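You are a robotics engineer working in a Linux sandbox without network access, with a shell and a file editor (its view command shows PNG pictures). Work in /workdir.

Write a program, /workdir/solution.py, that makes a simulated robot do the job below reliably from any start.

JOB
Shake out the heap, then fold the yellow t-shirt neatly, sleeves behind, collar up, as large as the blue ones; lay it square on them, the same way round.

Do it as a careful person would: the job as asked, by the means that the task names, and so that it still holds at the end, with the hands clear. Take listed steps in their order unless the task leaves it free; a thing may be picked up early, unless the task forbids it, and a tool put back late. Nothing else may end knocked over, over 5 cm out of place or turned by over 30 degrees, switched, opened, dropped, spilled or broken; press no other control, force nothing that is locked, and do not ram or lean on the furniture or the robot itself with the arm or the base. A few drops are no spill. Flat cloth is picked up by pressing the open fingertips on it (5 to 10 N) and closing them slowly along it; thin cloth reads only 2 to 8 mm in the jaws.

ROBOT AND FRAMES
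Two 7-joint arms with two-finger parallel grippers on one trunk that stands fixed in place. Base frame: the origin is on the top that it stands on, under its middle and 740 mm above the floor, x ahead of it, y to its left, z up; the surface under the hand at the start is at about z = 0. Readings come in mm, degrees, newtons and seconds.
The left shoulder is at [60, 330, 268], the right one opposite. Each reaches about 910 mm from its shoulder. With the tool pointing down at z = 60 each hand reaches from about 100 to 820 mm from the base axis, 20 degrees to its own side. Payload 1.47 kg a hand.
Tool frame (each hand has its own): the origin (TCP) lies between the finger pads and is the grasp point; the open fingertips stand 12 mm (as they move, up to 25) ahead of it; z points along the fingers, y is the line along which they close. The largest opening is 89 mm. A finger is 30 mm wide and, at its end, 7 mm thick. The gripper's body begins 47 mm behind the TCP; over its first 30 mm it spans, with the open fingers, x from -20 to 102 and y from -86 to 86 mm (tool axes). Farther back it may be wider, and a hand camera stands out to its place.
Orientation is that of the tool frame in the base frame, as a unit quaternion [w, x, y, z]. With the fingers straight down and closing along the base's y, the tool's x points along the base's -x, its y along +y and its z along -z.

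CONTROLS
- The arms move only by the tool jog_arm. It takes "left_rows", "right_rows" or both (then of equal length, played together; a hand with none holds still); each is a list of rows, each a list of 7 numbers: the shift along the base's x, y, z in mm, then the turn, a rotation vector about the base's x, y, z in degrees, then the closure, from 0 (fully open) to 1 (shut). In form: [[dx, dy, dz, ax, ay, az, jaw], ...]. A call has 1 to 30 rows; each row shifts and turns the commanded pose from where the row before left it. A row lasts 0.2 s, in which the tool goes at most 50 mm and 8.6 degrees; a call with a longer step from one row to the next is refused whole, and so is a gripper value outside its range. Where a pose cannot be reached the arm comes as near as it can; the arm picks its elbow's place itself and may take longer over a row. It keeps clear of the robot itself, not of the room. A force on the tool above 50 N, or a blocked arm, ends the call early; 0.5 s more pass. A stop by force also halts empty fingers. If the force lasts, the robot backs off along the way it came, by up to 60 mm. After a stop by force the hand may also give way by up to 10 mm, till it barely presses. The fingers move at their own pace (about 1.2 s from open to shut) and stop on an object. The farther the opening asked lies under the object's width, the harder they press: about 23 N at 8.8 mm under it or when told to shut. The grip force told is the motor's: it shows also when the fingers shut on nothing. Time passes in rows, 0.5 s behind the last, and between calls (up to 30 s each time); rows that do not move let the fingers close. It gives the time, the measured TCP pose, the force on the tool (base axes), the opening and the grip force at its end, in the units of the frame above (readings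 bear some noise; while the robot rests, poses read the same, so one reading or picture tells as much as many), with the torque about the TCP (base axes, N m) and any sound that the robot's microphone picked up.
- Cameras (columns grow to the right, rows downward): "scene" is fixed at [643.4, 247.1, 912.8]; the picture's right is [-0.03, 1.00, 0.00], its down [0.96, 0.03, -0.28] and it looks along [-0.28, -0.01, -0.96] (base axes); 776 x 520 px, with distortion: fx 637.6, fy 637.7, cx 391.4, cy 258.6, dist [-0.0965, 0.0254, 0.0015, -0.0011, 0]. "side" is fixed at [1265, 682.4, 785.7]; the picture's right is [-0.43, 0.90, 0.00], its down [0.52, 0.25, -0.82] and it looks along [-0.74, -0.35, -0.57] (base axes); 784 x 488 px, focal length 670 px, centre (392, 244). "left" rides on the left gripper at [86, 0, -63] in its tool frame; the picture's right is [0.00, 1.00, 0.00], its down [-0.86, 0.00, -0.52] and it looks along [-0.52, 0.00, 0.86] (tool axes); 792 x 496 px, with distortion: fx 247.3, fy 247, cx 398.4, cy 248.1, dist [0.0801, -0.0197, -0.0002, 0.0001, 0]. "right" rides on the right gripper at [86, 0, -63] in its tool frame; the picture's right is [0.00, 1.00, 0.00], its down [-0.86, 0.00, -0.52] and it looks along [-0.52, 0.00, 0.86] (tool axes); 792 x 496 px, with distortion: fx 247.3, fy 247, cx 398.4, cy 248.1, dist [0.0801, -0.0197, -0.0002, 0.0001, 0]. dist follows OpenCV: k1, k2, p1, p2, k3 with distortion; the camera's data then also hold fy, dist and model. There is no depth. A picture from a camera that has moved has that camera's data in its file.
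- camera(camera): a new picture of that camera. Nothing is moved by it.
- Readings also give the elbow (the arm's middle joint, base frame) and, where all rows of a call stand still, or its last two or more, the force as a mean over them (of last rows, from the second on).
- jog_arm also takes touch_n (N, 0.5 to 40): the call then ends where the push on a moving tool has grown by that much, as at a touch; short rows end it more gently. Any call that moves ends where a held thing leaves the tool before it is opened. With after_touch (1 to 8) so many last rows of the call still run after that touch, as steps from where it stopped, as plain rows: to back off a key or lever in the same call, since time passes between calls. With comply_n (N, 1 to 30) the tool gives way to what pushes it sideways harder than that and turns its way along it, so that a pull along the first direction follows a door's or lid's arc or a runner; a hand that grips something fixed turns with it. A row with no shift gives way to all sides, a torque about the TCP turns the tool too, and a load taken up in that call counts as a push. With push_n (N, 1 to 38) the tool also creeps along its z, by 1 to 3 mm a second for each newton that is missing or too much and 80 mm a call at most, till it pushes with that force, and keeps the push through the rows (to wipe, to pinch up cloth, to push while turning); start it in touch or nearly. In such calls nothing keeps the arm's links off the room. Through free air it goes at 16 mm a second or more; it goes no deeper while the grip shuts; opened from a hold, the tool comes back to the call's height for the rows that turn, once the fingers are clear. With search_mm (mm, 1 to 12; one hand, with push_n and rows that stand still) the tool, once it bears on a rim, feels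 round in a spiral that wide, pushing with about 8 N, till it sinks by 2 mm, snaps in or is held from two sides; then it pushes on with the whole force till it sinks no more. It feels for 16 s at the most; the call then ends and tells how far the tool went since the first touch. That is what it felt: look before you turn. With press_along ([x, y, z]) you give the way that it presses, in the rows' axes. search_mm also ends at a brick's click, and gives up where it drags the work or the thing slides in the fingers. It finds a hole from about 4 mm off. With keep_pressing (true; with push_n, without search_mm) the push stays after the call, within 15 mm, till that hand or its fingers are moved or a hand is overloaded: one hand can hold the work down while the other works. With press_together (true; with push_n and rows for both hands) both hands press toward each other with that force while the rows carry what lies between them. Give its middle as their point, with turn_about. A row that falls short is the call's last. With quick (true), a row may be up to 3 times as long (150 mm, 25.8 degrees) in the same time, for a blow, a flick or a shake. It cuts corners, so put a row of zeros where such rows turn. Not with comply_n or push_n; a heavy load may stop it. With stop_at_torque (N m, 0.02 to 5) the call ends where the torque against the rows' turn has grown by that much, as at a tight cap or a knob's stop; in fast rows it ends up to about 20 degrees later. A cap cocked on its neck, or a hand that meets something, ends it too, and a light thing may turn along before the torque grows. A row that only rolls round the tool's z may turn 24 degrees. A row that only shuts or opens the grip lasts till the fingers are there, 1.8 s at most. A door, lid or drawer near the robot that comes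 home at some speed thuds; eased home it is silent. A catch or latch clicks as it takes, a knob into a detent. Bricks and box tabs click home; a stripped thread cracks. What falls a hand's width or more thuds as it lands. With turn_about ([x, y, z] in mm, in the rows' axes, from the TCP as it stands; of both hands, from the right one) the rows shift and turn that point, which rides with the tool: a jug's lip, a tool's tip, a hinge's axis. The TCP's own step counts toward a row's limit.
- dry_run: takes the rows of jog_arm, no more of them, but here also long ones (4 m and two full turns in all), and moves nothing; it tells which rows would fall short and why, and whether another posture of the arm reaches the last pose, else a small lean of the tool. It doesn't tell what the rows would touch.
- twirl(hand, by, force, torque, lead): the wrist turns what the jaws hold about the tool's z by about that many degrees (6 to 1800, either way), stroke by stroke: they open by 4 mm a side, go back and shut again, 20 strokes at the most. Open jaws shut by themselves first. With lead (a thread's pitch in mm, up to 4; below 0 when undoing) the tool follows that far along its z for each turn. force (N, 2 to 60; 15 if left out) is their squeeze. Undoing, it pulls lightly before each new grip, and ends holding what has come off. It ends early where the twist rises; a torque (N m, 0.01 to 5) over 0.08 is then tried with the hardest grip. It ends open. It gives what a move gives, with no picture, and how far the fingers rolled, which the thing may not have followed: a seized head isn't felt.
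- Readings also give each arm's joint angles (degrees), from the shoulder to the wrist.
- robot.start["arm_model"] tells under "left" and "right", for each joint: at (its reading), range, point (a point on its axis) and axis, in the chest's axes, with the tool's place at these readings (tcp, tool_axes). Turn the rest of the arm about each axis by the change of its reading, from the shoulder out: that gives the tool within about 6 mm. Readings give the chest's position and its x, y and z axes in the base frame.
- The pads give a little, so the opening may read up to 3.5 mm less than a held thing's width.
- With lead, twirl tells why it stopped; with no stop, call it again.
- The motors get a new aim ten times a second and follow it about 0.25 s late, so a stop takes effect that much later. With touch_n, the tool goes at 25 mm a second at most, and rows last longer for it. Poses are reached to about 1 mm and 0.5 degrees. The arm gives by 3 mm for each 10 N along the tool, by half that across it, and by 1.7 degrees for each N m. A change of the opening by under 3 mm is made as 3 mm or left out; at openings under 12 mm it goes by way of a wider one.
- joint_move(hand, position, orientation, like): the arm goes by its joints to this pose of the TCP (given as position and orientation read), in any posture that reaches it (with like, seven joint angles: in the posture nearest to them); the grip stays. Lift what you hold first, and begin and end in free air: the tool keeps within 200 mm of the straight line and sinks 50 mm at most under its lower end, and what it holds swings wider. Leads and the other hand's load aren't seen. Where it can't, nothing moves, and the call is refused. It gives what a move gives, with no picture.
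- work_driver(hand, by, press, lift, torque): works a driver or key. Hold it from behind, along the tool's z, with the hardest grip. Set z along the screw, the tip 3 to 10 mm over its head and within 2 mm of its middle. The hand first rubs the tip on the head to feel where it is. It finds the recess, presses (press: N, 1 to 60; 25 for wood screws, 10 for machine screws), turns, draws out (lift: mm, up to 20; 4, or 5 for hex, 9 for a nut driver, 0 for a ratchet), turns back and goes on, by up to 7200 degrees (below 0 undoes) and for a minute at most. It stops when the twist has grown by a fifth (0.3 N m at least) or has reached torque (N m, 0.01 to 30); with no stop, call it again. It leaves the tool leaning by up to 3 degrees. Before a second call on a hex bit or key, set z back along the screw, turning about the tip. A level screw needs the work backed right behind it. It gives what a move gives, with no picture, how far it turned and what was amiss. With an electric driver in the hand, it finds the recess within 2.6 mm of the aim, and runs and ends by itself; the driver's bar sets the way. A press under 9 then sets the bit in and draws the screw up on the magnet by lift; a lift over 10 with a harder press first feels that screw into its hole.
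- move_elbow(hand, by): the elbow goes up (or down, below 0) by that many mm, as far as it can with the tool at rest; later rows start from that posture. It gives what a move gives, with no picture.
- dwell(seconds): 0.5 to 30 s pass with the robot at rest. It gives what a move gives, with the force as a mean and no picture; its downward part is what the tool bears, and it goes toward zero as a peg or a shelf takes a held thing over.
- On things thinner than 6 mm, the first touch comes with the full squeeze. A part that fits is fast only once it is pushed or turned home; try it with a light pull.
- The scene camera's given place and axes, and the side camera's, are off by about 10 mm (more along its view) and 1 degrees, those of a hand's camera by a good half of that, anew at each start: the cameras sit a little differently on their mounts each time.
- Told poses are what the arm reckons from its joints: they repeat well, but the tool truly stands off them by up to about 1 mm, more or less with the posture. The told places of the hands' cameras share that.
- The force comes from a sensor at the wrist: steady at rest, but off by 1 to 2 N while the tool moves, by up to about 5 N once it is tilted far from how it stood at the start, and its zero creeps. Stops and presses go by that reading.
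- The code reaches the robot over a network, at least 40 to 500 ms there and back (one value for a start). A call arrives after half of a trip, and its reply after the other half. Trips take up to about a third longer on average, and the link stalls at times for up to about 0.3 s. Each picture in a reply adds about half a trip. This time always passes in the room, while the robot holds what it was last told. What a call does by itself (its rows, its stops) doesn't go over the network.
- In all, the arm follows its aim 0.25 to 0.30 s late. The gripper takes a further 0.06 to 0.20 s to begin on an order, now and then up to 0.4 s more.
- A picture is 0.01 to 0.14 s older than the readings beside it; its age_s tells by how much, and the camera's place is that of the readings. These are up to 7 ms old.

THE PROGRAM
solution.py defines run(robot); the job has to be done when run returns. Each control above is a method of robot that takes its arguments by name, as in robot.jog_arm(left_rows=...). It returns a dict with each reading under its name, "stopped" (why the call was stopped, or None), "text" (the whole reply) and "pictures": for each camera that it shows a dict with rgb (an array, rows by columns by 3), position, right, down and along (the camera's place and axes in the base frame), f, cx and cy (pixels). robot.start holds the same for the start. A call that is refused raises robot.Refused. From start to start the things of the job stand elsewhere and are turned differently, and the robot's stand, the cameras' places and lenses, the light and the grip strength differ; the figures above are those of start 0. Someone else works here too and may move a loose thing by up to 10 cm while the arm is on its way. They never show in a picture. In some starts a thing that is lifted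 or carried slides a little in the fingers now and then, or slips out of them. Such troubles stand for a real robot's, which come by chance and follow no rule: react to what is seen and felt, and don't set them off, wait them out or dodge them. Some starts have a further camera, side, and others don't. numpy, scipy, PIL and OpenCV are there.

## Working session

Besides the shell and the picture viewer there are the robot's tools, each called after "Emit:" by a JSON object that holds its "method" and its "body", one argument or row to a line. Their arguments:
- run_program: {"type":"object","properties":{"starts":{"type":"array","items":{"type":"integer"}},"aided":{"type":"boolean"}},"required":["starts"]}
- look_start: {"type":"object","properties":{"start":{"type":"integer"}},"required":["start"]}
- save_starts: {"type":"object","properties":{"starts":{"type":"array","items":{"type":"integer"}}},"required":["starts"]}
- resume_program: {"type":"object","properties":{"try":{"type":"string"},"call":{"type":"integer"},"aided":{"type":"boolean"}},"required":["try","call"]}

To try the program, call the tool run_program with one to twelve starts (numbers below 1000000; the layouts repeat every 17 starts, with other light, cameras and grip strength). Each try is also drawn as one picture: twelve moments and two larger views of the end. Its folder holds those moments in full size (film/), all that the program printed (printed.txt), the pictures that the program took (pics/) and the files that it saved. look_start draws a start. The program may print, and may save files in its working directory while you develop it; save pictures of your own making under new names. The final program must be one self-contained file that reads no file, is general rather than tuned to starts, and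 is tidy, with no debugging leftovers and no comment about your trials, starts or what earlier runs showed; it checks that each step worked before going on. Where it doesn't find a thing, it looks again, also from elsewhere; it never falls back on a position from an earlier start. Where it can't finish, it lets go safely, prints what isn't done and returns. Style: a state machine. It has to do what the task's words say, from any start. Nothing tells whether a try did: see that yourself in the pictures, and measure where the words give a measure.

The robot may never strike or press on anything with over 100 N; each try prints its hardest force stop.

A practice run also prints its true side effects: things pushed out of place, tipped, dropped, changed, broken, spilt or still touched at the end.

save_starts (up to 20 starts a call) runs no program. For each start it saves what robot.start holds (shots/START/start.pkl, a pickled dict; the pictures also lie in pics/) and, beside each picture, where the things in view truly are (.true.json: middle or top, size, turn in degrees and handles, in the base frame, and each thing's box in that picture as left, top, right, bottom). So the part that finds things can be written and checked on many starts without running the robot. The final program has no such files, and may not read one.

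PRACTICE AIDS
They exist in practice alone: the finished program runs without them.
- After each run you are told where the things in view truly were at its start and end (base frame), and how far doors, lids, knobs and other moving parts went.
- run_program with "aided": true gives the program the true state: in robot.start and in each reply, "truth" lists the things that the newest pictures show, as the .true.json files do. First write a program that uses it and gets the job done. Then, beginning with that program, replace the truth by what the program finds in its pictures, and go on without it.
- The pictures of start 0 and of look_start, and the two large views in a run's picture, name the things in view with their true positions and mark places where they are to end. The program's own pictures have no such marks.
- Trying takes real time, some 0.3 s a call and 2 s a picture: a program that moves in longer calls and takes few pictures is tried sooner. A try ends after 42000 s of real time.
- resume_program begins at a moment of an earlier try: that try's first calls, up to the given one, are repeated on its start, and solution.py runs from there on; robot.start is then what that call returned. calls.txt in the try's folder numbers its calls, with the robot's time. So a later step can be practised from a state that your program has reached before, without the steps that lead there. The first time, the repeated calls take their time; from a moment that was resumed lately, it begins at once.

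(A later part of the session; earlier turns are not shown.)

```bash
cd /workdir; export OPENBLAS_NUM_THREADS=1; cat >> src/f_plans.py <<'EOF'


# ---------------------------------------------------------------- planning the way of the folded shirt to the pile

PACKET_HEIGHT = 20.0


def line_angle(left, right):
    """How far the line of the hands is turned from the one of the shoulders."""
    return wrap(bearing(left - right) - 90)


def passage(posts, start, goal):
    """Where the way from start to goal leads between the pole and an arm's foot, and its direction there; or None."""
    feet = np.c_[posts[:2, :2], [0, 0]]
    behind = [point[0] < feet[0, 0] * abs(point[1] / feet[0, 1]) for point in (start, goal)]
    if behind[0] == behind[1]:
        return None
    crossing = start + (goal - start) * (start[0] - 30) / (start[0] - goal[0])
    foot = feet[norm(feet - crossing).argmin()]
    across = unit(np.cross(UP, foot))
    return foot / 2, across * np.sign(across @ (goal - start))


def lift_keys(room, grips, hand, yaw, base, packet, goal, gate):
    """Lift the folded shirt by the corners at its collar till it hangs, set its crease down just beyond
    the goal's far edge and draw it down into place. At a gate, a place and a line for the hands, it passes edge on."""
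    grip = grips[hand]
    local = packet.local(grip.held)
    hang, wide = packet.size[1] / 2 + local[1], local + [4 * np.sign(local[0]), 0]
    first = line_angle(grips["left"].held, grips["right"].held)
    turn = wrap(first + goal.angle - packet.angle) - first
    low, end = room.ground(packet.origin), goal.at(local)
    end, floor = end + room.ground(end) * UP, room.ground(goal.at([0, -80]))
    top = hang + max(low, floor) + 25

    def key(frame, turned, back, z, roam=(0, 0, 0, 0)):
        return leaning_key(frame.at(wide - [0, back]) + z * UP, yaw + turned, 0 * UP, base, (15 + 0.2 * z, 28 + 0.14 * z, 15 + 0.06 * z), roam)

    keys = [key(packet, 0, 0.2 * hang, 0.35 * hang + low), key(packet, 0, 0.7 * hang, 0.9 * hang + low, (20, 20, 0, 6)),
            key(packet, 0, 0.9 * hang, top, (50, 50, 0, 15))]
    if gate:
        place, line = gate
        for step in (-130, 0):
            frame = Frame(place + step * line[1], packet.angle + line[0] - first)
            keys.append(key(frame, line[0] - first, local[1], top + 30, (90, 90, 40, 35)))
    keys += [key(goal, turn, hang + 20, top, (20, 20, 8, 6)), key(goal, turn, hang + 15, 0.92 * hang + floor),
             key(goal, turn, 0.55 * hang, 0.55 * hang + max(floor, end[2])), key(goal, turn, 0.15 * hang, 0.18 * hang + end[2] + 12)]
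    return keys + closing_keys(end + 16 * UP, yaw + turn, heading(bearing(grip.outward) + turn), base)


class Carrier:
    def __init__(self, handler, size):
        self.handler, self.room, self.size = handler, handler.room, size

    def corner_grips(self, outline, packet, end, depth):
        grips = []
        for side in (1, -1):
            outward = unit(side * packet.side + end * packet.up)
            tip = outline.tip(packet.at(packet.size / 2 * (side, end)), outward)
            grips.append(Grip(tip + (self.room.ground(tip - 20 * outward) + 8) * UP, outward, depth))
        return grips

    def lift(self, outline, packet, goal):
        handler = self.handler
        for _, grips in handler.hands_for(self.corner_grips(outline, packet, 1, 15)):
            way = passage(handler.planner.posts, packet.origin, goal.at([0, -120]))
            gates = [(way[0], (line_angle(lead * way[1], 0 * UP), way[1])) for lead in (1, -1)] if way else [None]
            course = handler.plan(grips, *(lambda hand, yaw, gate=gate: lift_keys(
                self.room, grips, hand, yaw, handler.bases[hand], packet, goal, gate) for gate in gates))
            if course:
                return course
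EOF
cat > /tmp/t2.py <<'EOF'
import sys; sys.path.insert(0,'/workdir/dev')
from spots import *
for i in map(int,sys.argv[1:]):
    h=handler(i); C=Carrier(h,SIZE); pile=h.room.pile; f=Frame([580,0,0],210); p=Box(f.at([0,112]),f.angle+180,(218,237))
    for short in(0,40,80,120,170,220):
        t=time.time(); c=C.lift(drawn(p.corners()),p,Box(pile.at([0,short]),pile.angle,SIZE)); print(i,short,'%.1fs'%(time.time()-t),end=''); describe(c,0)
        if c: describe(c,i==3); break
EOF
python /tmp/t2.py 3 2 9 5
```

```text
3 0 3.8s  COURSE strain 0.3 cost 5.5 34 stages
  COURSE strain 0.3 cost 5.5 34 stages
     0 l [527.  81. 116.] yaw  -12 lean 14 to  -56 | r [623. -87. 114.] yaw   70 lean  9 to  171 |
     1 l [527.  81.  10.] yaw  -13 lean  9 to  -58 | r [623. -87.   8.] yaw   73 lean  6 to  164 |
     2 l [484.  47.  77.] yaw  -12 lean  9 to  -16 | r [ 572. -107.   75.] yaw   74 lean 11 to  159 |
     3 l [392.  -6. 198.] yaw  -17 lean 22 to  -25 | r [ 480. -160.  194.] yaw   67 lean 14 to -174 |
     4 l [351. -27. 288.] yaw   -7 lean 37 to  -41 | r [ 444. -178.  283.] yaw   75 lean 16 to -126 |
     5 l [ 55. 131. 278.] yaw   47 lean  9 to   12 | r [231. 111. 281.] yaw  129 lean 23 to  -71 |
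     6 l [-56. 162. 287.] yaw   49 lean 11 to   -5 | r [121. 150. 287.] yaw  119 lean 10 to  -79 |
     7 l [-422.  199.  282.] yaw    5 lean 33 to  -95 | r [-295.   75.  283.] yaw  106 lean 43 to -148 |
     8 l [-420.  202.  240.] yaw    2 lean 26 to -100 | r [-296.   74.  246.] yaw   90 lean 48 to -146 |
     9 l [-340.  279.  159.] yaw    3 lean  6 to  -74 | r [-217.  151.  164.] yaw   86 lean 28 to -140 |
     10 l [-278.  338.   93.] yaw    3 lean  8 to  -46 | r [-156.  210.   93.] yaw   93 lean 19 to -177 |
     11 l [-253.  358.   61.] yaw    7 lean 19 to  -50 | r [-136.  235.   61.] yaw   93 lean 27 to  165 |
     12 l [-252.  386.   61.] yaw    6 lean 11 to  -56 | r [-108.  235.   61.] yaw   94 lean 20 to  175 |
     13 l [-252.  386.  165.] yaw    5 lean 13 to  -35 | r [-108.  235.  163.] yaw   97 lean  6 to  159 |
2 0 5.6s  no course
2 40 4.8s  COURSE strain 5.4 cost 26.0 33 stages
  COURSE strain 5.4 cost 26.0 33 stages
9 0 4.9s  COURSE strain 1.7 cost 14.0 31 stages
  COURSE strain 1.7 cost 14.0 31 stages
5 0 5.7s  no course
5 40 3.8s  no course
5 80 4.8s  COURSE strain 0.4 cost 7.7 33 stages
  COURSE strain 0.4 cost 7.7 33 stages
```

```bash
cd /workdir; export OPENBLAS_NUM_THREADS=1; python - <<'EOF'
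import sys; sys.path.insert(0,'/workdir/dev')
from lib import *
R=list(recs('runs/018_start1/log.pkl'))
for t in [r for r in R if r[2].get('truth')][-1][2]['truth']: print(t)
for n,k,r in R:
    if 'push_n' in k: print([(h,np.round(r[h+'_position']),r[h+'_width'],r[h+'_force']) for h in HANDS if h+'_rows' in k])
EOF
python /tmp/t2.py 4 6 7 10 12 13 16 | grep -v "^  COURSE"
```

```text
{'name': 'yellow t-shirt', 'centre': [298.0, 65.0, 51.0], 'corners': [[429.0, 150.0, 49.0], [227.0, 197.0, 13.0], [168.0, -2.0, 53.0], [341.0, -73.0, 55.0]], 'top_z': 83.0, 'own_corners': [[228.0, 167.0, 52.0], [193.0, 54.0, 59.0], [285.0, 89.0, 47.0], [322.0, 82.0, 47.0]], 'lies_open': 0.29, 'neck': [188.0, 83.0, 43.0]}
{'name': 'folded blue t-shirt', 'centre': [284.0, 47.0, 31.0], 'size': [215.0, 244.0, 21.0], 'yaw': 71.0, 'tilt': 0, 'foot_top_z': [21.0, 41.0]}
{'name': 'folded blue t-shirt', 'centre': [287.0, 52.0, 10.0], 'size': [215.0, 244.0, 21.0], 'yaw': 71.0, 'tilt': 0, 'foot_top_z': [-2.0, 22.0]}
[('left', array([696., 365.,  32.]), 3.5, [1.1, -0.8, 1.2]), ('right', array([662., 187.,  31.]), 3.5, [-0.7, 1.5, 4.2])]
[('right', array([340., 280.,  33.]), 7.7, [0.1, 0.9, 3.9])]
4 0 7.5s  no course
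4 40 7.6s  COURSE strain 5.3 cost 35.2 34 stages
6 0 5.4s  no course
6 40 8.4s  COURSE strain 4.8 cost 15.3 32 stages
7 0 9.7s  COURSE strain 4.5 cost 31.5 33 stages
10 0 6.7s  COURSE strain 5.1 cost 87.3 33 stages
12 0 3.5s  no course
12 40 4.6s  COURSE strain 4.7 cost 11.8 33 stages
13 0 7.5s  no course
13 40 5.9s  no course
13 80 7.0s  no course
13 120 8.1s  COURSE strain 1.4 cost 17.5 33 stages
16 0 8.0s  COURSE strain 0.7 cost 6.2 33 stages
```

```bash
cd /workdir; export OPENBLAS_NUM_THREADS=1; python - <<'EOF'
s=open('src/f_plans.py').read()
a=s.index('# ---------------------------------------------------------------- planning the way of the folded')
s=s[:a]+'''# ---------------------------------------------------------------- planning the way of the folded shirt to the pile

PACKET_HEIGHT = 20.0


def line_angle(left, right):
    """How far the line from the right hand to the left one is turned from that of the shoulders."""
    return wrap(bearing(left - right) - 90)


def gateway(feet, start, goal):
    """Where a way leads between the pole and one of the arms' feet, and its direction there; None if it does not."""
    foot = feet["left" if start[1] + (goal - start)[1] * start[0] / ((start - goal)[0] or 1) > 0 else "right"]
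    across = unit(np.cross(UP, foot))
    if (across @ start) * (across @ goal) > 0 or norm(foot) < (start + (goal - start) * (across @ start) / (across @ (start - goal))) @ unit(foot) - 150:
        return None
    return foot / 2, across * np.sign(across @ goal)


class Carrier:
    """Both hands lift the folded shirt by the corners at its collar and lay it on the pile, crease first.
    Where they cannot reach over the pile they lay it short of it, and then draw it on by the crease."""
    SHORTS = (0, 40, 80, 120, 170, 220, 280)

    def __init__(self, handler, size):
        self.handler, self.room, self.size = handler, handler.room, size

    def misfit(self, packet):
        """How far the worst edge of the folded shirt lies from the pile's."""
        corners = self.room.pile.local(packet.corners())
        return max(np.abs(corners.max(0) - self.size / 2).max(), np.abs(corners.min(0) + self.size / 2).max())

    def cost(self, packets):
        """Roughly how hard it is to lift folded shirts that lie so, with the hands the right way round for the pile."""
        pile, costs = self.room.pile, []
        for side in (1, -1):
            left, right = (packets.at([(out, 100), (out, -50), (out, -95)]) + np.outer([10, 190, 280], UP)
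                           for out in (85 * side, -85 * side))
            crossed = np.maximum(abs(line_angle(side * pile.side, 0 * UP)) - 80, 0) / 15
            costs.append(self.handler.pair_cost(left, right) + crossed ** 2)
        return np.minimum(*costs) + norm(packets.origin - pile.origin) / 400

    def edge_grip(self, edge, outward, depth):
        return Grip(edge + (self.room.ground(edge - 20 * outward) + 8) * UP, outward, depth)

    def corner_grips(self, outline, packet, end):
        """Grips across the two corners at the collar's end (1) or the crease's (-1)."""
        ways = {side: unit(side * packet.side + end * packet.up) for side in (1, -1)}
        return [self.edge_grip(outline.tip(packet.at(packet.size / 2 * (side, end)), way), way, 15) for side, way in ways.items()]

    def plan(self, outline, packet):
        """The next move toward the pile: the cost of all that remains, its course and where it leaves the shirt."""
        pile, moves = self.room.pile, self.draws(outline, packet)
        for short in self.SHORTS:
            later = (HANDLING + short / 10) * (short > 0)
            if any(cost < later + 6 for cost, _, _ in moves) or (short and self.misfit(packet) < min(short, 35) - 10):
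                break
            goal = Box(pile.at((0, short)), pile.angle, packet.size)
            moves += [(course.cost / 2 + later, course, goal) for course in self.lifts(outline, packet, goal)]
        if not moves:
            raise NoWay("the arms cannot bring the folded shirt to the pile from there")
        return min(moves, key=lambda move: move[0])

    def lifts(self, outline, packet, goal):
        """The course, if there is one, that lifts the folded shirt to the goal."""
        handler = self.handler
        gate = gateway(handler.bases, packet.origin, goal.at((0, -120)))
        for _, grips in handler.hands_for(self.corner_grips(outline, packet, 1)):
            course = handler.plan(grips, *(functools.partial(self.lift_keys, grips, packet, goal, gate, lead)
                                           for lead in ((1, -1) if gate else (0,))))
            if course:
                return [course]
        return []

    def lift_keys(self, grips, packet, goal, gate, lead, hand, yaw):
        """Lift till the shirt hangs, set its crease down just beyond the goal's far edge and draw it down into place.
        It passes a gate edge on, with the left hand (1) or the right one (-1) in the lead."""
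        grip, base, ground = grips[hand], self.handler.bases[hand], self.room.ground
        local, line = packet.local(grip.held), line_angle(grips["left"].held, grips["right"].held)
        hang, turn = packet.size[1] / 2 + local[1], wrap(line + goal.angle - packet.angle) - line
        low, far, near = ground(packet.origin), ground(goal.at((0, -80))), ground(goal.at(local))
        top = hang + max(low, far) + 25

        def key(frame, turned, back, z, roam=(0, 0, 0, 0)):
            place = frame.at(local + [4 * np.sign(local[0]), -back]) + z * UP
            return leaning_key(place, yaw + turned, 0 * UP, base, (15 + 0.2 * z, 28 + 0.14 * z, 15 + 0.06 * z), roam)

        keys = [key(packet, 0, 0.2 * hang, 0.35 * hang + low), key(packet, 0, 0.7 * hang, 0.9 * hang + low, (20, 20, 0, 6)),
                key(packet, 0, 0.9 * hang, top, (50, 50, 0, 15))]
        for step in (-130, 0) if gate else ():
            turned = line_angle(lead * gate[1], 0 * UP) - line
            keys.append(key(Frame(gate[0] + step * gate[1], packet.angle + turned), turned, local[1], top + 30, (90, 90, 40, 35)))
        keys += [key(goal, turn, hang + 20, top, (20, 20, 8, 6)), key(goal, turn, hang + 15, 0.92 * hang + far),
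                 key(goal, turn, 0.55 * hang, 0.55 * hang + max(far, near)), key(goal, turn, 0.15 * hang, 0.18 * hang + near + 12)]
        return keys + closing_keys(goal.at(local) + (near + 16) * UP, yaw + turn, heading(bearing(grip.outward) + turn), base)

    def draws(self, outline, packet):
        """Moves that draw the shirt onto the pile by its crease. By its middle it follows like a trailer."""
        pile, moves = self.room.pile, []
        goal = Box(pile.origin, pile.angle, packet.size)
        middle = self.edge_grip(packet.origin - packet.up * outline.extent(packet.origin, -packet.up), -packet.up, 13)
        for grips in ([middle], self.corner_grips(outline, packet, -1)):
            held = np.array([grip.held for grip in grips])
            aside, ahead = packet.local(held).T - packet.local(goal.at(packet.local(held))).T
            if (ahead < 6).any() or (np.abs(aside) > 0.5 * ahead + 4).any() or ahead.max() > 330:
                continue
            askew = np.radians(wrap(packet.angle - goal.angle)) * np.exp(-ahead[0] / 170) if len(grips) == 1 else 0
            for _, taken in self.handler.hands_for(grips):
                course = self.handler.plan(taken, functools.partial(self.draw_keys, taken, packet, goal))
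                if course:
                    moves.append((course.cost / 4 + min((askew * packet.size[1] / 6) ** 2, HANDLING) + len(grips) - 4, course, goal))
                    break
        return moves

    def draw_keys(self, grips, packet, goal, hand, yaw):
        grip, base = grips[hand], self.handler.bases[hand]
        shares = np.linspace(0, 1, 3 + int(norm(goal.origin - packet.origin) / 80))[1:]
        stages = packet.toward(goal, shares)
        places, turns = stages.at([packet.local(grip.held)])[:, 0], stages.angle - packet.angle
        places[:, 2] = np.maximum(self.room.ground(places), self.room.ground(places - 50 * stages.up)) + 16
        return ([leaning_key(place, yaw + turn, 28 * packet.up, base, (18, 26, 12)) for place, turn in zip(places[:-1], turns)]
                + closing_keys(places[-1], yaw + turns[-1], heading(bearing(grip.outward) + turns[-1]), base))


# ---------------------------------------------------------------- planning where and how the shirt is laid out

SLACK, DIAGONAL = 20.0, 40.0    # the hands are so much wider apart than the cloth lies; they hold its corners at this slant


class Hold:
    """A way to hold the shirt up: how near it brings it to lying flat, how far apart the hands are at most,
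    how far and how wide the cloth hangs, and where on the laid cloth it is likely to be taken next."""

    def __init__(self, worth, span, hang, width, next_grips):
        self.worth, self.span, self.hang, self.width, self.next_grips = worth, span, hang, width, next_grips


# By the parts in the hands: hem corners (H), sleeve tips (S), shoulders (A).
HOLDS = {"HH": Hold(1.0, 315, 450, 340, [(150, 15), (-150, 15)]),
         "AA": Hold(0.62, 300, 410, 400, [(150, 400), (-150, 400)]),
         "SS": Hold(0.55, 460, 380, 400, [(120, 370), (-120, 370)]),
         "AS": Hold(0.55, 380, 400, 400, [(140, 390), (-140, 390)]),
         "HS": Hold(0.5, 460, 380, 440, [(170, 60), (100, 340)]),
         "AH": Hold(0.42, 450, 380, 440, [(170, 60), (100, 340)])}
ONE_HAND = Hold(0.25, 0, 520, 220, [(0, 40), (0, 480)])


class Laying:
    """A way to lay out the hanging cloth by drawing it along: the spot, the side of it (1, -1) at which
    the left hand ends, and the share of the cloth's length that it is lifted by. May stand for many spots."""
    SHARES = np.array([1, 0.7, 0.35, 0.08, 0])

    def __init__(self, room, hold, spot, side, lift):
        self.room, self.hold, self.spot, self.side, self.lift = room, hold, spot, side, lift

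    def end(self, hand):
        return self.side if hand == "left" else -self.side

    def path(self, hand, span):
        """A hand's places from the top down."""
        outs = self.end(hand) * (span + SLACK * (self.SHARES > 0)) / 2 * (span > 0)
        places = self.spot.at(np.c_[outs, 15 + self.SHARES * (self.hold.hang + 70)])
        heights = np.maximum(self.SHARES * self.lift * self.hold.hang, self.room.ground(places)) + 8 + 4 * (self.SHARES > 0)
        return places + heights[..., None] * UP

    def keys(self, bases, grips, span, hand, yaw):
        """Rise in three keys, move apart, come down the path, stroke on and leave.
        The jaws turn square to the hanging cloth, and then to the slant at which a corner is laid down."""
        grip, base, path = grips[hand], bases[hand], self.path(hand, span)
        middle, top = np.mean([grip.held for grip in grips.values()], 0), self.path(hand, 0)[0]
        if len(grips) == 2:
            line = line_angle(grips["left"].held, grips["right"].held)
            turn, slant = line_angle(self.side * self.spot.side, 0 * UP) - line, DIAGONAL * self.end(hand)
            square = turn + wrap(2 * (line - yaw - 90)) / 2
        else:
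            turn, slant = wrap(bearing(path[-1] - base) - bearing(grip.held - base)), 0
            square = turn + wrap(2 * (self.spot.angle - yaw - 90 - turn)) / 2
        out = unit(grip.held - middle) * np.clip(norm(grip.held - middle) - 4, 0, span / 2)
        gate, swing = gateway(bases, middle, top), 0 if self.hold is HOLDS["HH"] else 35
        centres = middle + np.outer([0.1, 0.55, 1], top - middle)
        if gate:
            centres[:2] = middle, gate[0]
        keys = [Key(at_height(centre + spin(np.radians(share * turn) * UP) @ out, height * top[2]), yaw + share * square,
                    (85 * height, 40 * height + 35, 45 + swing), roam=roam)
                for centre, share, height, roam in zip(centres, (0.1, 0.55, 1), (0.3, 0.8, 1),
                                                       ((30, 30, 30, 10), (110, 110, 60, 35), (25, 25, 10, 15)))]
        keys.append(Key(path[0], yaw + square))
        keys += [Key(place, yaw + square + (1 - share) * slant, (roll, pitch + easy_lean(path[-1] - base) / 2, 20 + 35 * share + swing))
                 for place, share, roll, pitch in zip(path[1:], self.SHARES[1:], (75, 55, 35), (60, 55, 40))]
        return keys + closing_keys(path[-1], yaw + square + slant, heading(self.spot.angle + 180 + slant), base, 15 + swing)


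class Spots:
    """Places all over the table for laying the shirt out. The grips end near a spot's origin, the cloth trails up."""

    def __init__(self, handler, folder, carrier):
        self.handler, room, size = handler, handler.room, carrier.size
        u, v, angle = np.meshgrid(np.arange(room.end - TABLE_LENGTH, room.end, 30.0),
                                  np.arange(room.wall - TABLE_DEPTH, room.wall, 30.0), np.arange(0, 360, 12.0))
        frames = Frame(u.reshape(-1, 1) * room.axes[0] + v.reshape(-1, 1) * room.axes[1], angle.ravel())
        usable = handler.free(frames.at([(0, 20), (0, 150), (0, 300)])).min(1) > 30
        self.frames = frames = frames[usable]
        outline = pattern()[::3]
        gaps = handler.free(frames.at(outline), np.maximum(np.abs(outline[:, 0]) - 135, 0))
        cramped = (np.maximum(25 - gaps, 0) / 14) ** 2 + (np.maximum(25 - handler.free(frames.at(outline)), 0) / 50) ** 2
        roomy = cramped.max(1) < 40
        frames = frames[roomy]
        folded = Box(frames.at((0, size[1] / 2 - 10)), frames.angle + 180, size)
        costs = np.full(u.size, 80.0)
        costs[np.flatnonzero(usable)[roomy]] = np.minimum(cramped.max(1)[roomy] + folder.cost(frames) + carrier.cost(folded), 80)
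        nearby = ndi.uniform_filter(costs.reshape(u.shape), 3, mode=["nearest", "nearest", "wrap"])
        self.folding = (0.6 * costs + 0.4 * nearby.ravel())[usable]   # how hard the rest of the job is from each spot
        self.hem_holding = self.holding(HOLDS["HH"])

    def best(self, side=None):
        """The best laying by the hem for folding, or the best with the left hand ending at this side; with its cost."""
        return self.layings(dict.fromkeys(HANDS), HOLDS["HH"], lambda end: self.folding + 100 * (-end == side))[0]

    def weigh(self, frame, cost, reach=60.0):
        """Count the spots round this one as harder by so much from now on."""
        apart = norm(self.frames.origin - frame.origin) ** 2 + (4 * wrap(self.frames.angle - frame.angle)) ** 2
        self.folding = self.folding + cost * np.exp(-apart / reach ** 2)

    def holding(self, hold):
        """How hard it is to take the cloth next, after this hold: with the left hand at the first grip, and at the second."""
        places = self.frames.at(hold.next_grips) + 8 * UP
        return np.minimum([self.handler.pair_cost(places[:, [k]], places[:, [1 - k]]) for k in (0, 1)], 40)

    def layings(self, grips, hold, liking):
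        """A few different layings, the best first, with their costs.
        Liking gives more cost for each spot, by the side of it at which the left hand ends."""
        handler, frames, hands = self.handler, self.frames, list(grips)
        footprint = np.stack(np.meshgrid(np.linspace(-0.5, 0.5, 4) * hold.width, np.linspace(0, hold.hang + 20, 5)), -1)
        cramped = (np.maximum(30 - handler.free(frames.at(footprint.reshape(-1, 2)), 25), 0) ** 2).mean(1) / 60
        starts = frames.at([(-hold.span / 2, hold.hang + 85), (hold.span / 2, hold.hang + 85)])
        cramped += (np.maximum(60 - handler.room.from_walls(starts), 0) ** 2).sum(1) / 300
        home = frames.at((0, 240))[self.folding.argmin()]
        direct = all(grip and not gateway(handler.bases, grip.held, home) for grip in grips.values())
        options = []
        for side in (1, -1)[:len(hands)]:
            base = cramped + liking(side)
            near = np.argsort(base)[:2500]
            for lift, low in ((1, 0), (0.87, 3.5), (0.74, 14)):
                paths = {hand: Laying(handler.room, hold, frames[near], side, lift).path(hand, hold.span)[:, [0, 1, 2, 4]] for hand in hands}
                for hand, path in paths.items() if direct else ():
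                    rise = grips[hand].held + np.array([[0.1, 0.1, 0.3], [0.55, 0.55, 0.8]]) * (path[:, :1] - grips[hand].held)
                    paths[hand] = np.concatenate([rise, path], 1)
                cost = base[near] + low + (handler.pair_cost(paths["left"], paths["right"]) if len(hands) == 2
                                           else handler.reach[hands[0]].path_cost(paths[hands[0]]))
                options += [(cost[i], Laying(handler.room, hold, frames[near[i]], side, lift)) for i in np.argsort(cost)[:80]]
        chosen, tried = [], []
        for cost, laying in sorted(options, key=lambda option: option[0]):
            path = laying.path(hands[0], hold.span)
            if len(chosen) < 5 and all(norm(path - earlier).max() > 70 for earlier in tried):
                tried.append(path)
                chosen.append((cost, laying))
        return chosen
'''
open('src/f_plans.py','w').write(s)
import sys; sys.path.insert(0,'/workdir/dev')
from ed import edit
edit('src/a_geom.py',('import contextlib\n','import contextlib\nimport functools\n'))
edit('src/f_plans.py',('''    foot = feet["left" if start[1] + (goal - start)[1] * start[0] / ((start - goal)[0] or 1) > 0 else "right"]
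    across = unit(np.cross(UP, foot))
    if (across @ start) * (across @ goal) > 0 or norm(foot) < (start + (goal - start) * (across @ start) / (across @ (start - goal))) @ unit(foot) - 150:
        return None
    return foot / 2, across * np.sign(across @ goal)
''','''    for foot in feet.values():
        across = unit(np.cross(UP, foot))
        before, after = across @ start, across @ goal
        if before * after < 0 and -10 < (start + (goal - start) * before / (before - after)) @ unit(foot) < norm(foot) + 150:
            return foot / 2, across * np.sign(after)
    return None
'''))
EOF
cat > /tmp/t3.py <<'EOF'
import sys; sys.path.insert(0,'/workdir/dev')
from spots import *
ims=[]
for i in map(int,sys.argv[1:]):
    h=handler(i); F=Folder(h,SIZE); C=Carrier(h,SIZE); t=time.time(); S=Spots(h,F,C); print('==',i,'spots %.0fs'%(time.time()-t),'min',S.folding.min().round(1)); im,px=canvas(h)
    for side,col in((1,(0,0,255)),(-1,(0,140,0))):
        c,l=S.best(side); f=l.spot; print('  side',side,'cost %.1f'%c,f.origin[:2].round(),f.angle,l.lift,end=' '); cv2.polylines(im,[px(f.at(pattern()))],True,col,1); t=time.time()
        try:
            folds={}
            for s in(1,-1): cs=F.side(drawn(f.at(pattern(folds))),f,s,107,s<0); folds[s]=107; print([round(float(c.cost)) for c in cs],end=' ')
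            c,b=F.half(drawn(f.at(pattern(folds))),f); print(round(c.cost),end=' ')
            for n in range(3):
                cost,c,b=C.plan(drawn(b.corners()),b); print('carry',len(c.hands),c.count,'%.0f/%.0f strain %.1f misfit %.0f'%(cost,c.cost,c.strain,C.misfit(b)),end=' ')
                if C.misfit(b)<10: break
        except NoWay as e: print(e,end=' ')
        print('%.0fs'%(time.time()-t),flush=True)
    cv2.putText(im,str(i),(5,20),0,.7,(0,0,0),2); ims.append(im)
sheet(ims)
EOF
python /tmp/t3.py 0 1 13 2 14 15
```

```text
== 0 spots 1s min 29.4
  side 1 cost 63.1 [709. 214.] 132.0 0.87 [0, 1] [3] 6 carry 2 12 6/11 strain 1.9 misfit 0 4s
  side -1 cost 31.8 [348. 489.] 324.0 1 [10] [1, 1] 2 carry 2 12 2/3 strain 0.4 misfit 0 3s
== 1 spots 1s min 29.3
  side 1 cost 72.1 [327. 468.] 324.0 1 [6] [1, 1] the arms cannot fold the shirt in half where it lies 2s
  side -1 cost 32.0 [348. 489.] 324.0 1 [9] [1, 1] 2 carry 2 12 4/9 strain 1.1 misfit 0 5s
== 13 spots 1s min 20.1
  side 1 cost 25.6 [555.  46.] 216.0 1 [2] [1] 4 carry 2 14 20/9 strain 0.4 misfit 40 carry 1 6 -3/0 strain 0.0 misfit 0 18s
  side -1 cost 37.4 [301. 173.] 276.0 1 [13] [4] 12 carry 2 14 32/24 strain 2.0 misfit 80 carry 1 7 -3/0 strain 0.2 misfit 0 45s
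== 2 spots 1s min 12.9
  side 1 cost 17.8 [599.   2.] 216.0 1 [1] [1] 4 carry 2 14 19/7 strain 0.4 misfit 40 carry 1 6 -3/1 strain 0.1 misfit 0 12s
  side -1 cost 32.8 [302. 172.] 276.0 1 [11] [4] 5 carry 2 14 20/9 strain 0.4 misfit 40 carry 1 6 -3/0 strain 0.0 misfit 0 28s
== 14 spots 1s min 48.9
  side 1 cost 90.8 [251. 166.] 288.0 0.87 [1, 8] [3] 8 carry 2 12 8/16 strain 1.0 misfit 0 6s
  side -1 cost 68.8 [ 209. -301.] 48.0 1 [1] [16] 8 carry 2 12 2/5 strain 0.4 misfit 0 3s
== 15 spots 1s min 58.0
  side 1 cost 93.7 [397. 182.] 240.0 1 the arms cannot fold the side in where the shirt lies 0s
  side -1 cost 85.4 [206. 246.] 288.0 1 [25] [6] 8 the arms cannot bring the folded shirt to the pile from there 71s
```

```bash
cd /workdir && ls -la src dev data | head -100 && wc -l src/*.py && ps aux | grep python | head
```

```text
data:
total 44012
drwxr-xr-x  4 agent agent     4096 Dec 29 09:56 .
drwxr-xr-x 10 agent agent     4096 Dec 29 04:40 ..
-rw-r--r--  1 agent agent 20767903 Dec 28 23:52 g1.pkl
-rw-r--r--  1 agent agent  9964784 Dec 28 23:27 g2.pkl
-rw-r--r--  1 agent agent 13960565 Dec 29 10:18 g3.pkl
drwxr-xr-x  2 agent agent     4096 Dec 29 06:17 src_007
drwxr-xr-x  2 agent agent     4096 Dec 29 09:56 src_018
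-rw-r--r--  1 agent agent   175519 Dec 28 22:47 t0.net
-rw-r--r--  1 agent agent   175519 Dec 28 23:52 t1.net

dev:
total 228
drwxr-xr-x  3 agent agent  4096 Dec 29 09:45 .
drwxr-xr-x 10 agent agent  4096 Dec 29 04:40 ..
drwxr-xr-x  2 agent agent  4096 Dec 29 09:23 __pycache__
-rw-r--r--  1 agent agent  4150 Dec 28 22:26 acts.py
-rw-r--r--  1 agent agent  2317 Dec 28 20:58 aid.py
-rw-r--r--  1 agent agent  2053 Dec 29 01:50 b1.py
-rw-r--r--  1 agent agent   894 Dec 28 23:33 build.py
-rw-r--r--  1 agent agent  1165 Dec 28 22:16 charts.py
-rw-r--r--  1 agent agent 17977 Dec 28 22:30 cloth.py
-rw-r--r--  1 agent agent  6942 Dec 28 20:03 core.py
-rw-r--r--  1 agent agent  7842 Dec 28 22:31 draw.py
-rw-r--r--  1 agent agent   176 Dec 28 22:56 ed.py
-rw-r--r--  1 agent agent  5632 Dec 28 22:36 exp005.py
-rw-r--r--  1 agent agent  1252 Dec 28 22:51 fold1.py
-rw-r--r--  1 agent agent  3626 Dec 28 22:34 foldtest.py
-rw-r--r--  1 agent agent  4127 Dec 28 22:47 gaptest.py
-rw-r--r--  1 agent agent  3979 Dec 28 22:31 gen.py
-rw-r--r--  1 agent agent  3943 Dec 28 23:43 hooks.py
-rw-r--r--  1 agent agent 10941 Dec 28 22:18 jit.py
-rw-r--r--  1 agent agent 17482 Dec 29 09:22 lab.py
-rw-r--r--  1 agent agent   947 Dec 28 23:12 lib.py
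-rw-r--r--  1 agent agent  6211 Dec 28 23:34 mock.py
-rw-r--r--  1 agent agent  3252 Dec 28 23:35 mock0.py
-rw-r--r--  1 agent agent   772 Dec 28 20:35 mont.py
-rw-r--r--  1 agent agent   542 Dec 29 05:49 ms.py
-rw-r--r--  1 agent agent  5634 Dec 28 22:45 net.py
-rw-r--r--  1 agent agent  1414 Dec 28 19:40 ov.py
-rw-r--r--  1 agent agent  1725 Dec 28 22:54 piles.py
-rw-r--r--  1 agent agent  1497 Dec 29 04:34 pinches.py
-rw-r--r--  1 agent agent   974 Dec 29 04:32 pm.py
-rw-r--r--  1 agent agent  2721 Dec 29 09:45 pol.py
-rwxr-xr-x  1 agent agent   132 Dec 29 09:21 pr.sh
-rw-r--r--  1 agent agent   438 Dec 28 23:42 sheet.py
-rw-r--r--  1 agent agent  1716 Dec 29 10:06 spots.py
-rw-r--r--  1 agent agent  1527 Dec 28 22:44 stat1.py
-rw-r--r--  1 agent agent  1257 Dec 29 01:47 steptest.py
-rw-r--r--  1 agent agent  3503 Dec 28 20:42 table.py
-rw-r--r--  1 agent agent  1192 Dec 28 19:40 top.py
-rw-r--r--  1 agent agent  1408 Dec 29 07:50 why.py
-rw-r--r--  1 agent agent   476 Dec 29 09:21 z.py

src:
total 144
drwxr-xr-x  2 agent agent  4096 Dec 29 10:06 .
drwxr-xr-x 10 agent agent  4096 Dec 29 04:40 ..
-rw-r--r--  1 agent agent  6006 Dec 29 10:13 a_geom.py
-rw-r--r--  1 agent agent 23622 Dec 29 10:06 b_arm.py
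-rw-r--r--  1 agent agent  7521 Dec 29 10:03 c_body.py
-rw-r--r--  1 agent agent 16068 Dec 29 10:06 d_sight.py
-rw-r--r--  1 agent agent 22040 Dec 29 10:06 e_moves.py
-rw-r--r--  1 agent agent 22958 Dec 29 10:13 f_plans.py
-rw-r--r--  1 agent agent  8357 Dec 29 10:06 g_eyes.py
-rw-r--r--  1 agent agent 18183 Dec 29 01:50 z_weights.py
   171 src/a_geom.py
   400 src/b_arm.py
   148 src/c_body.py
   304 src/d_sight.py
   387 src/e_moves.py
   376 src/f_plans.py
   152 src/g_eyes.py
   155 src/z_weights.py
  2093 total
agent     6082  0.0  0.0   4320  2648 ?        S    10:18   0:00 grep python
```

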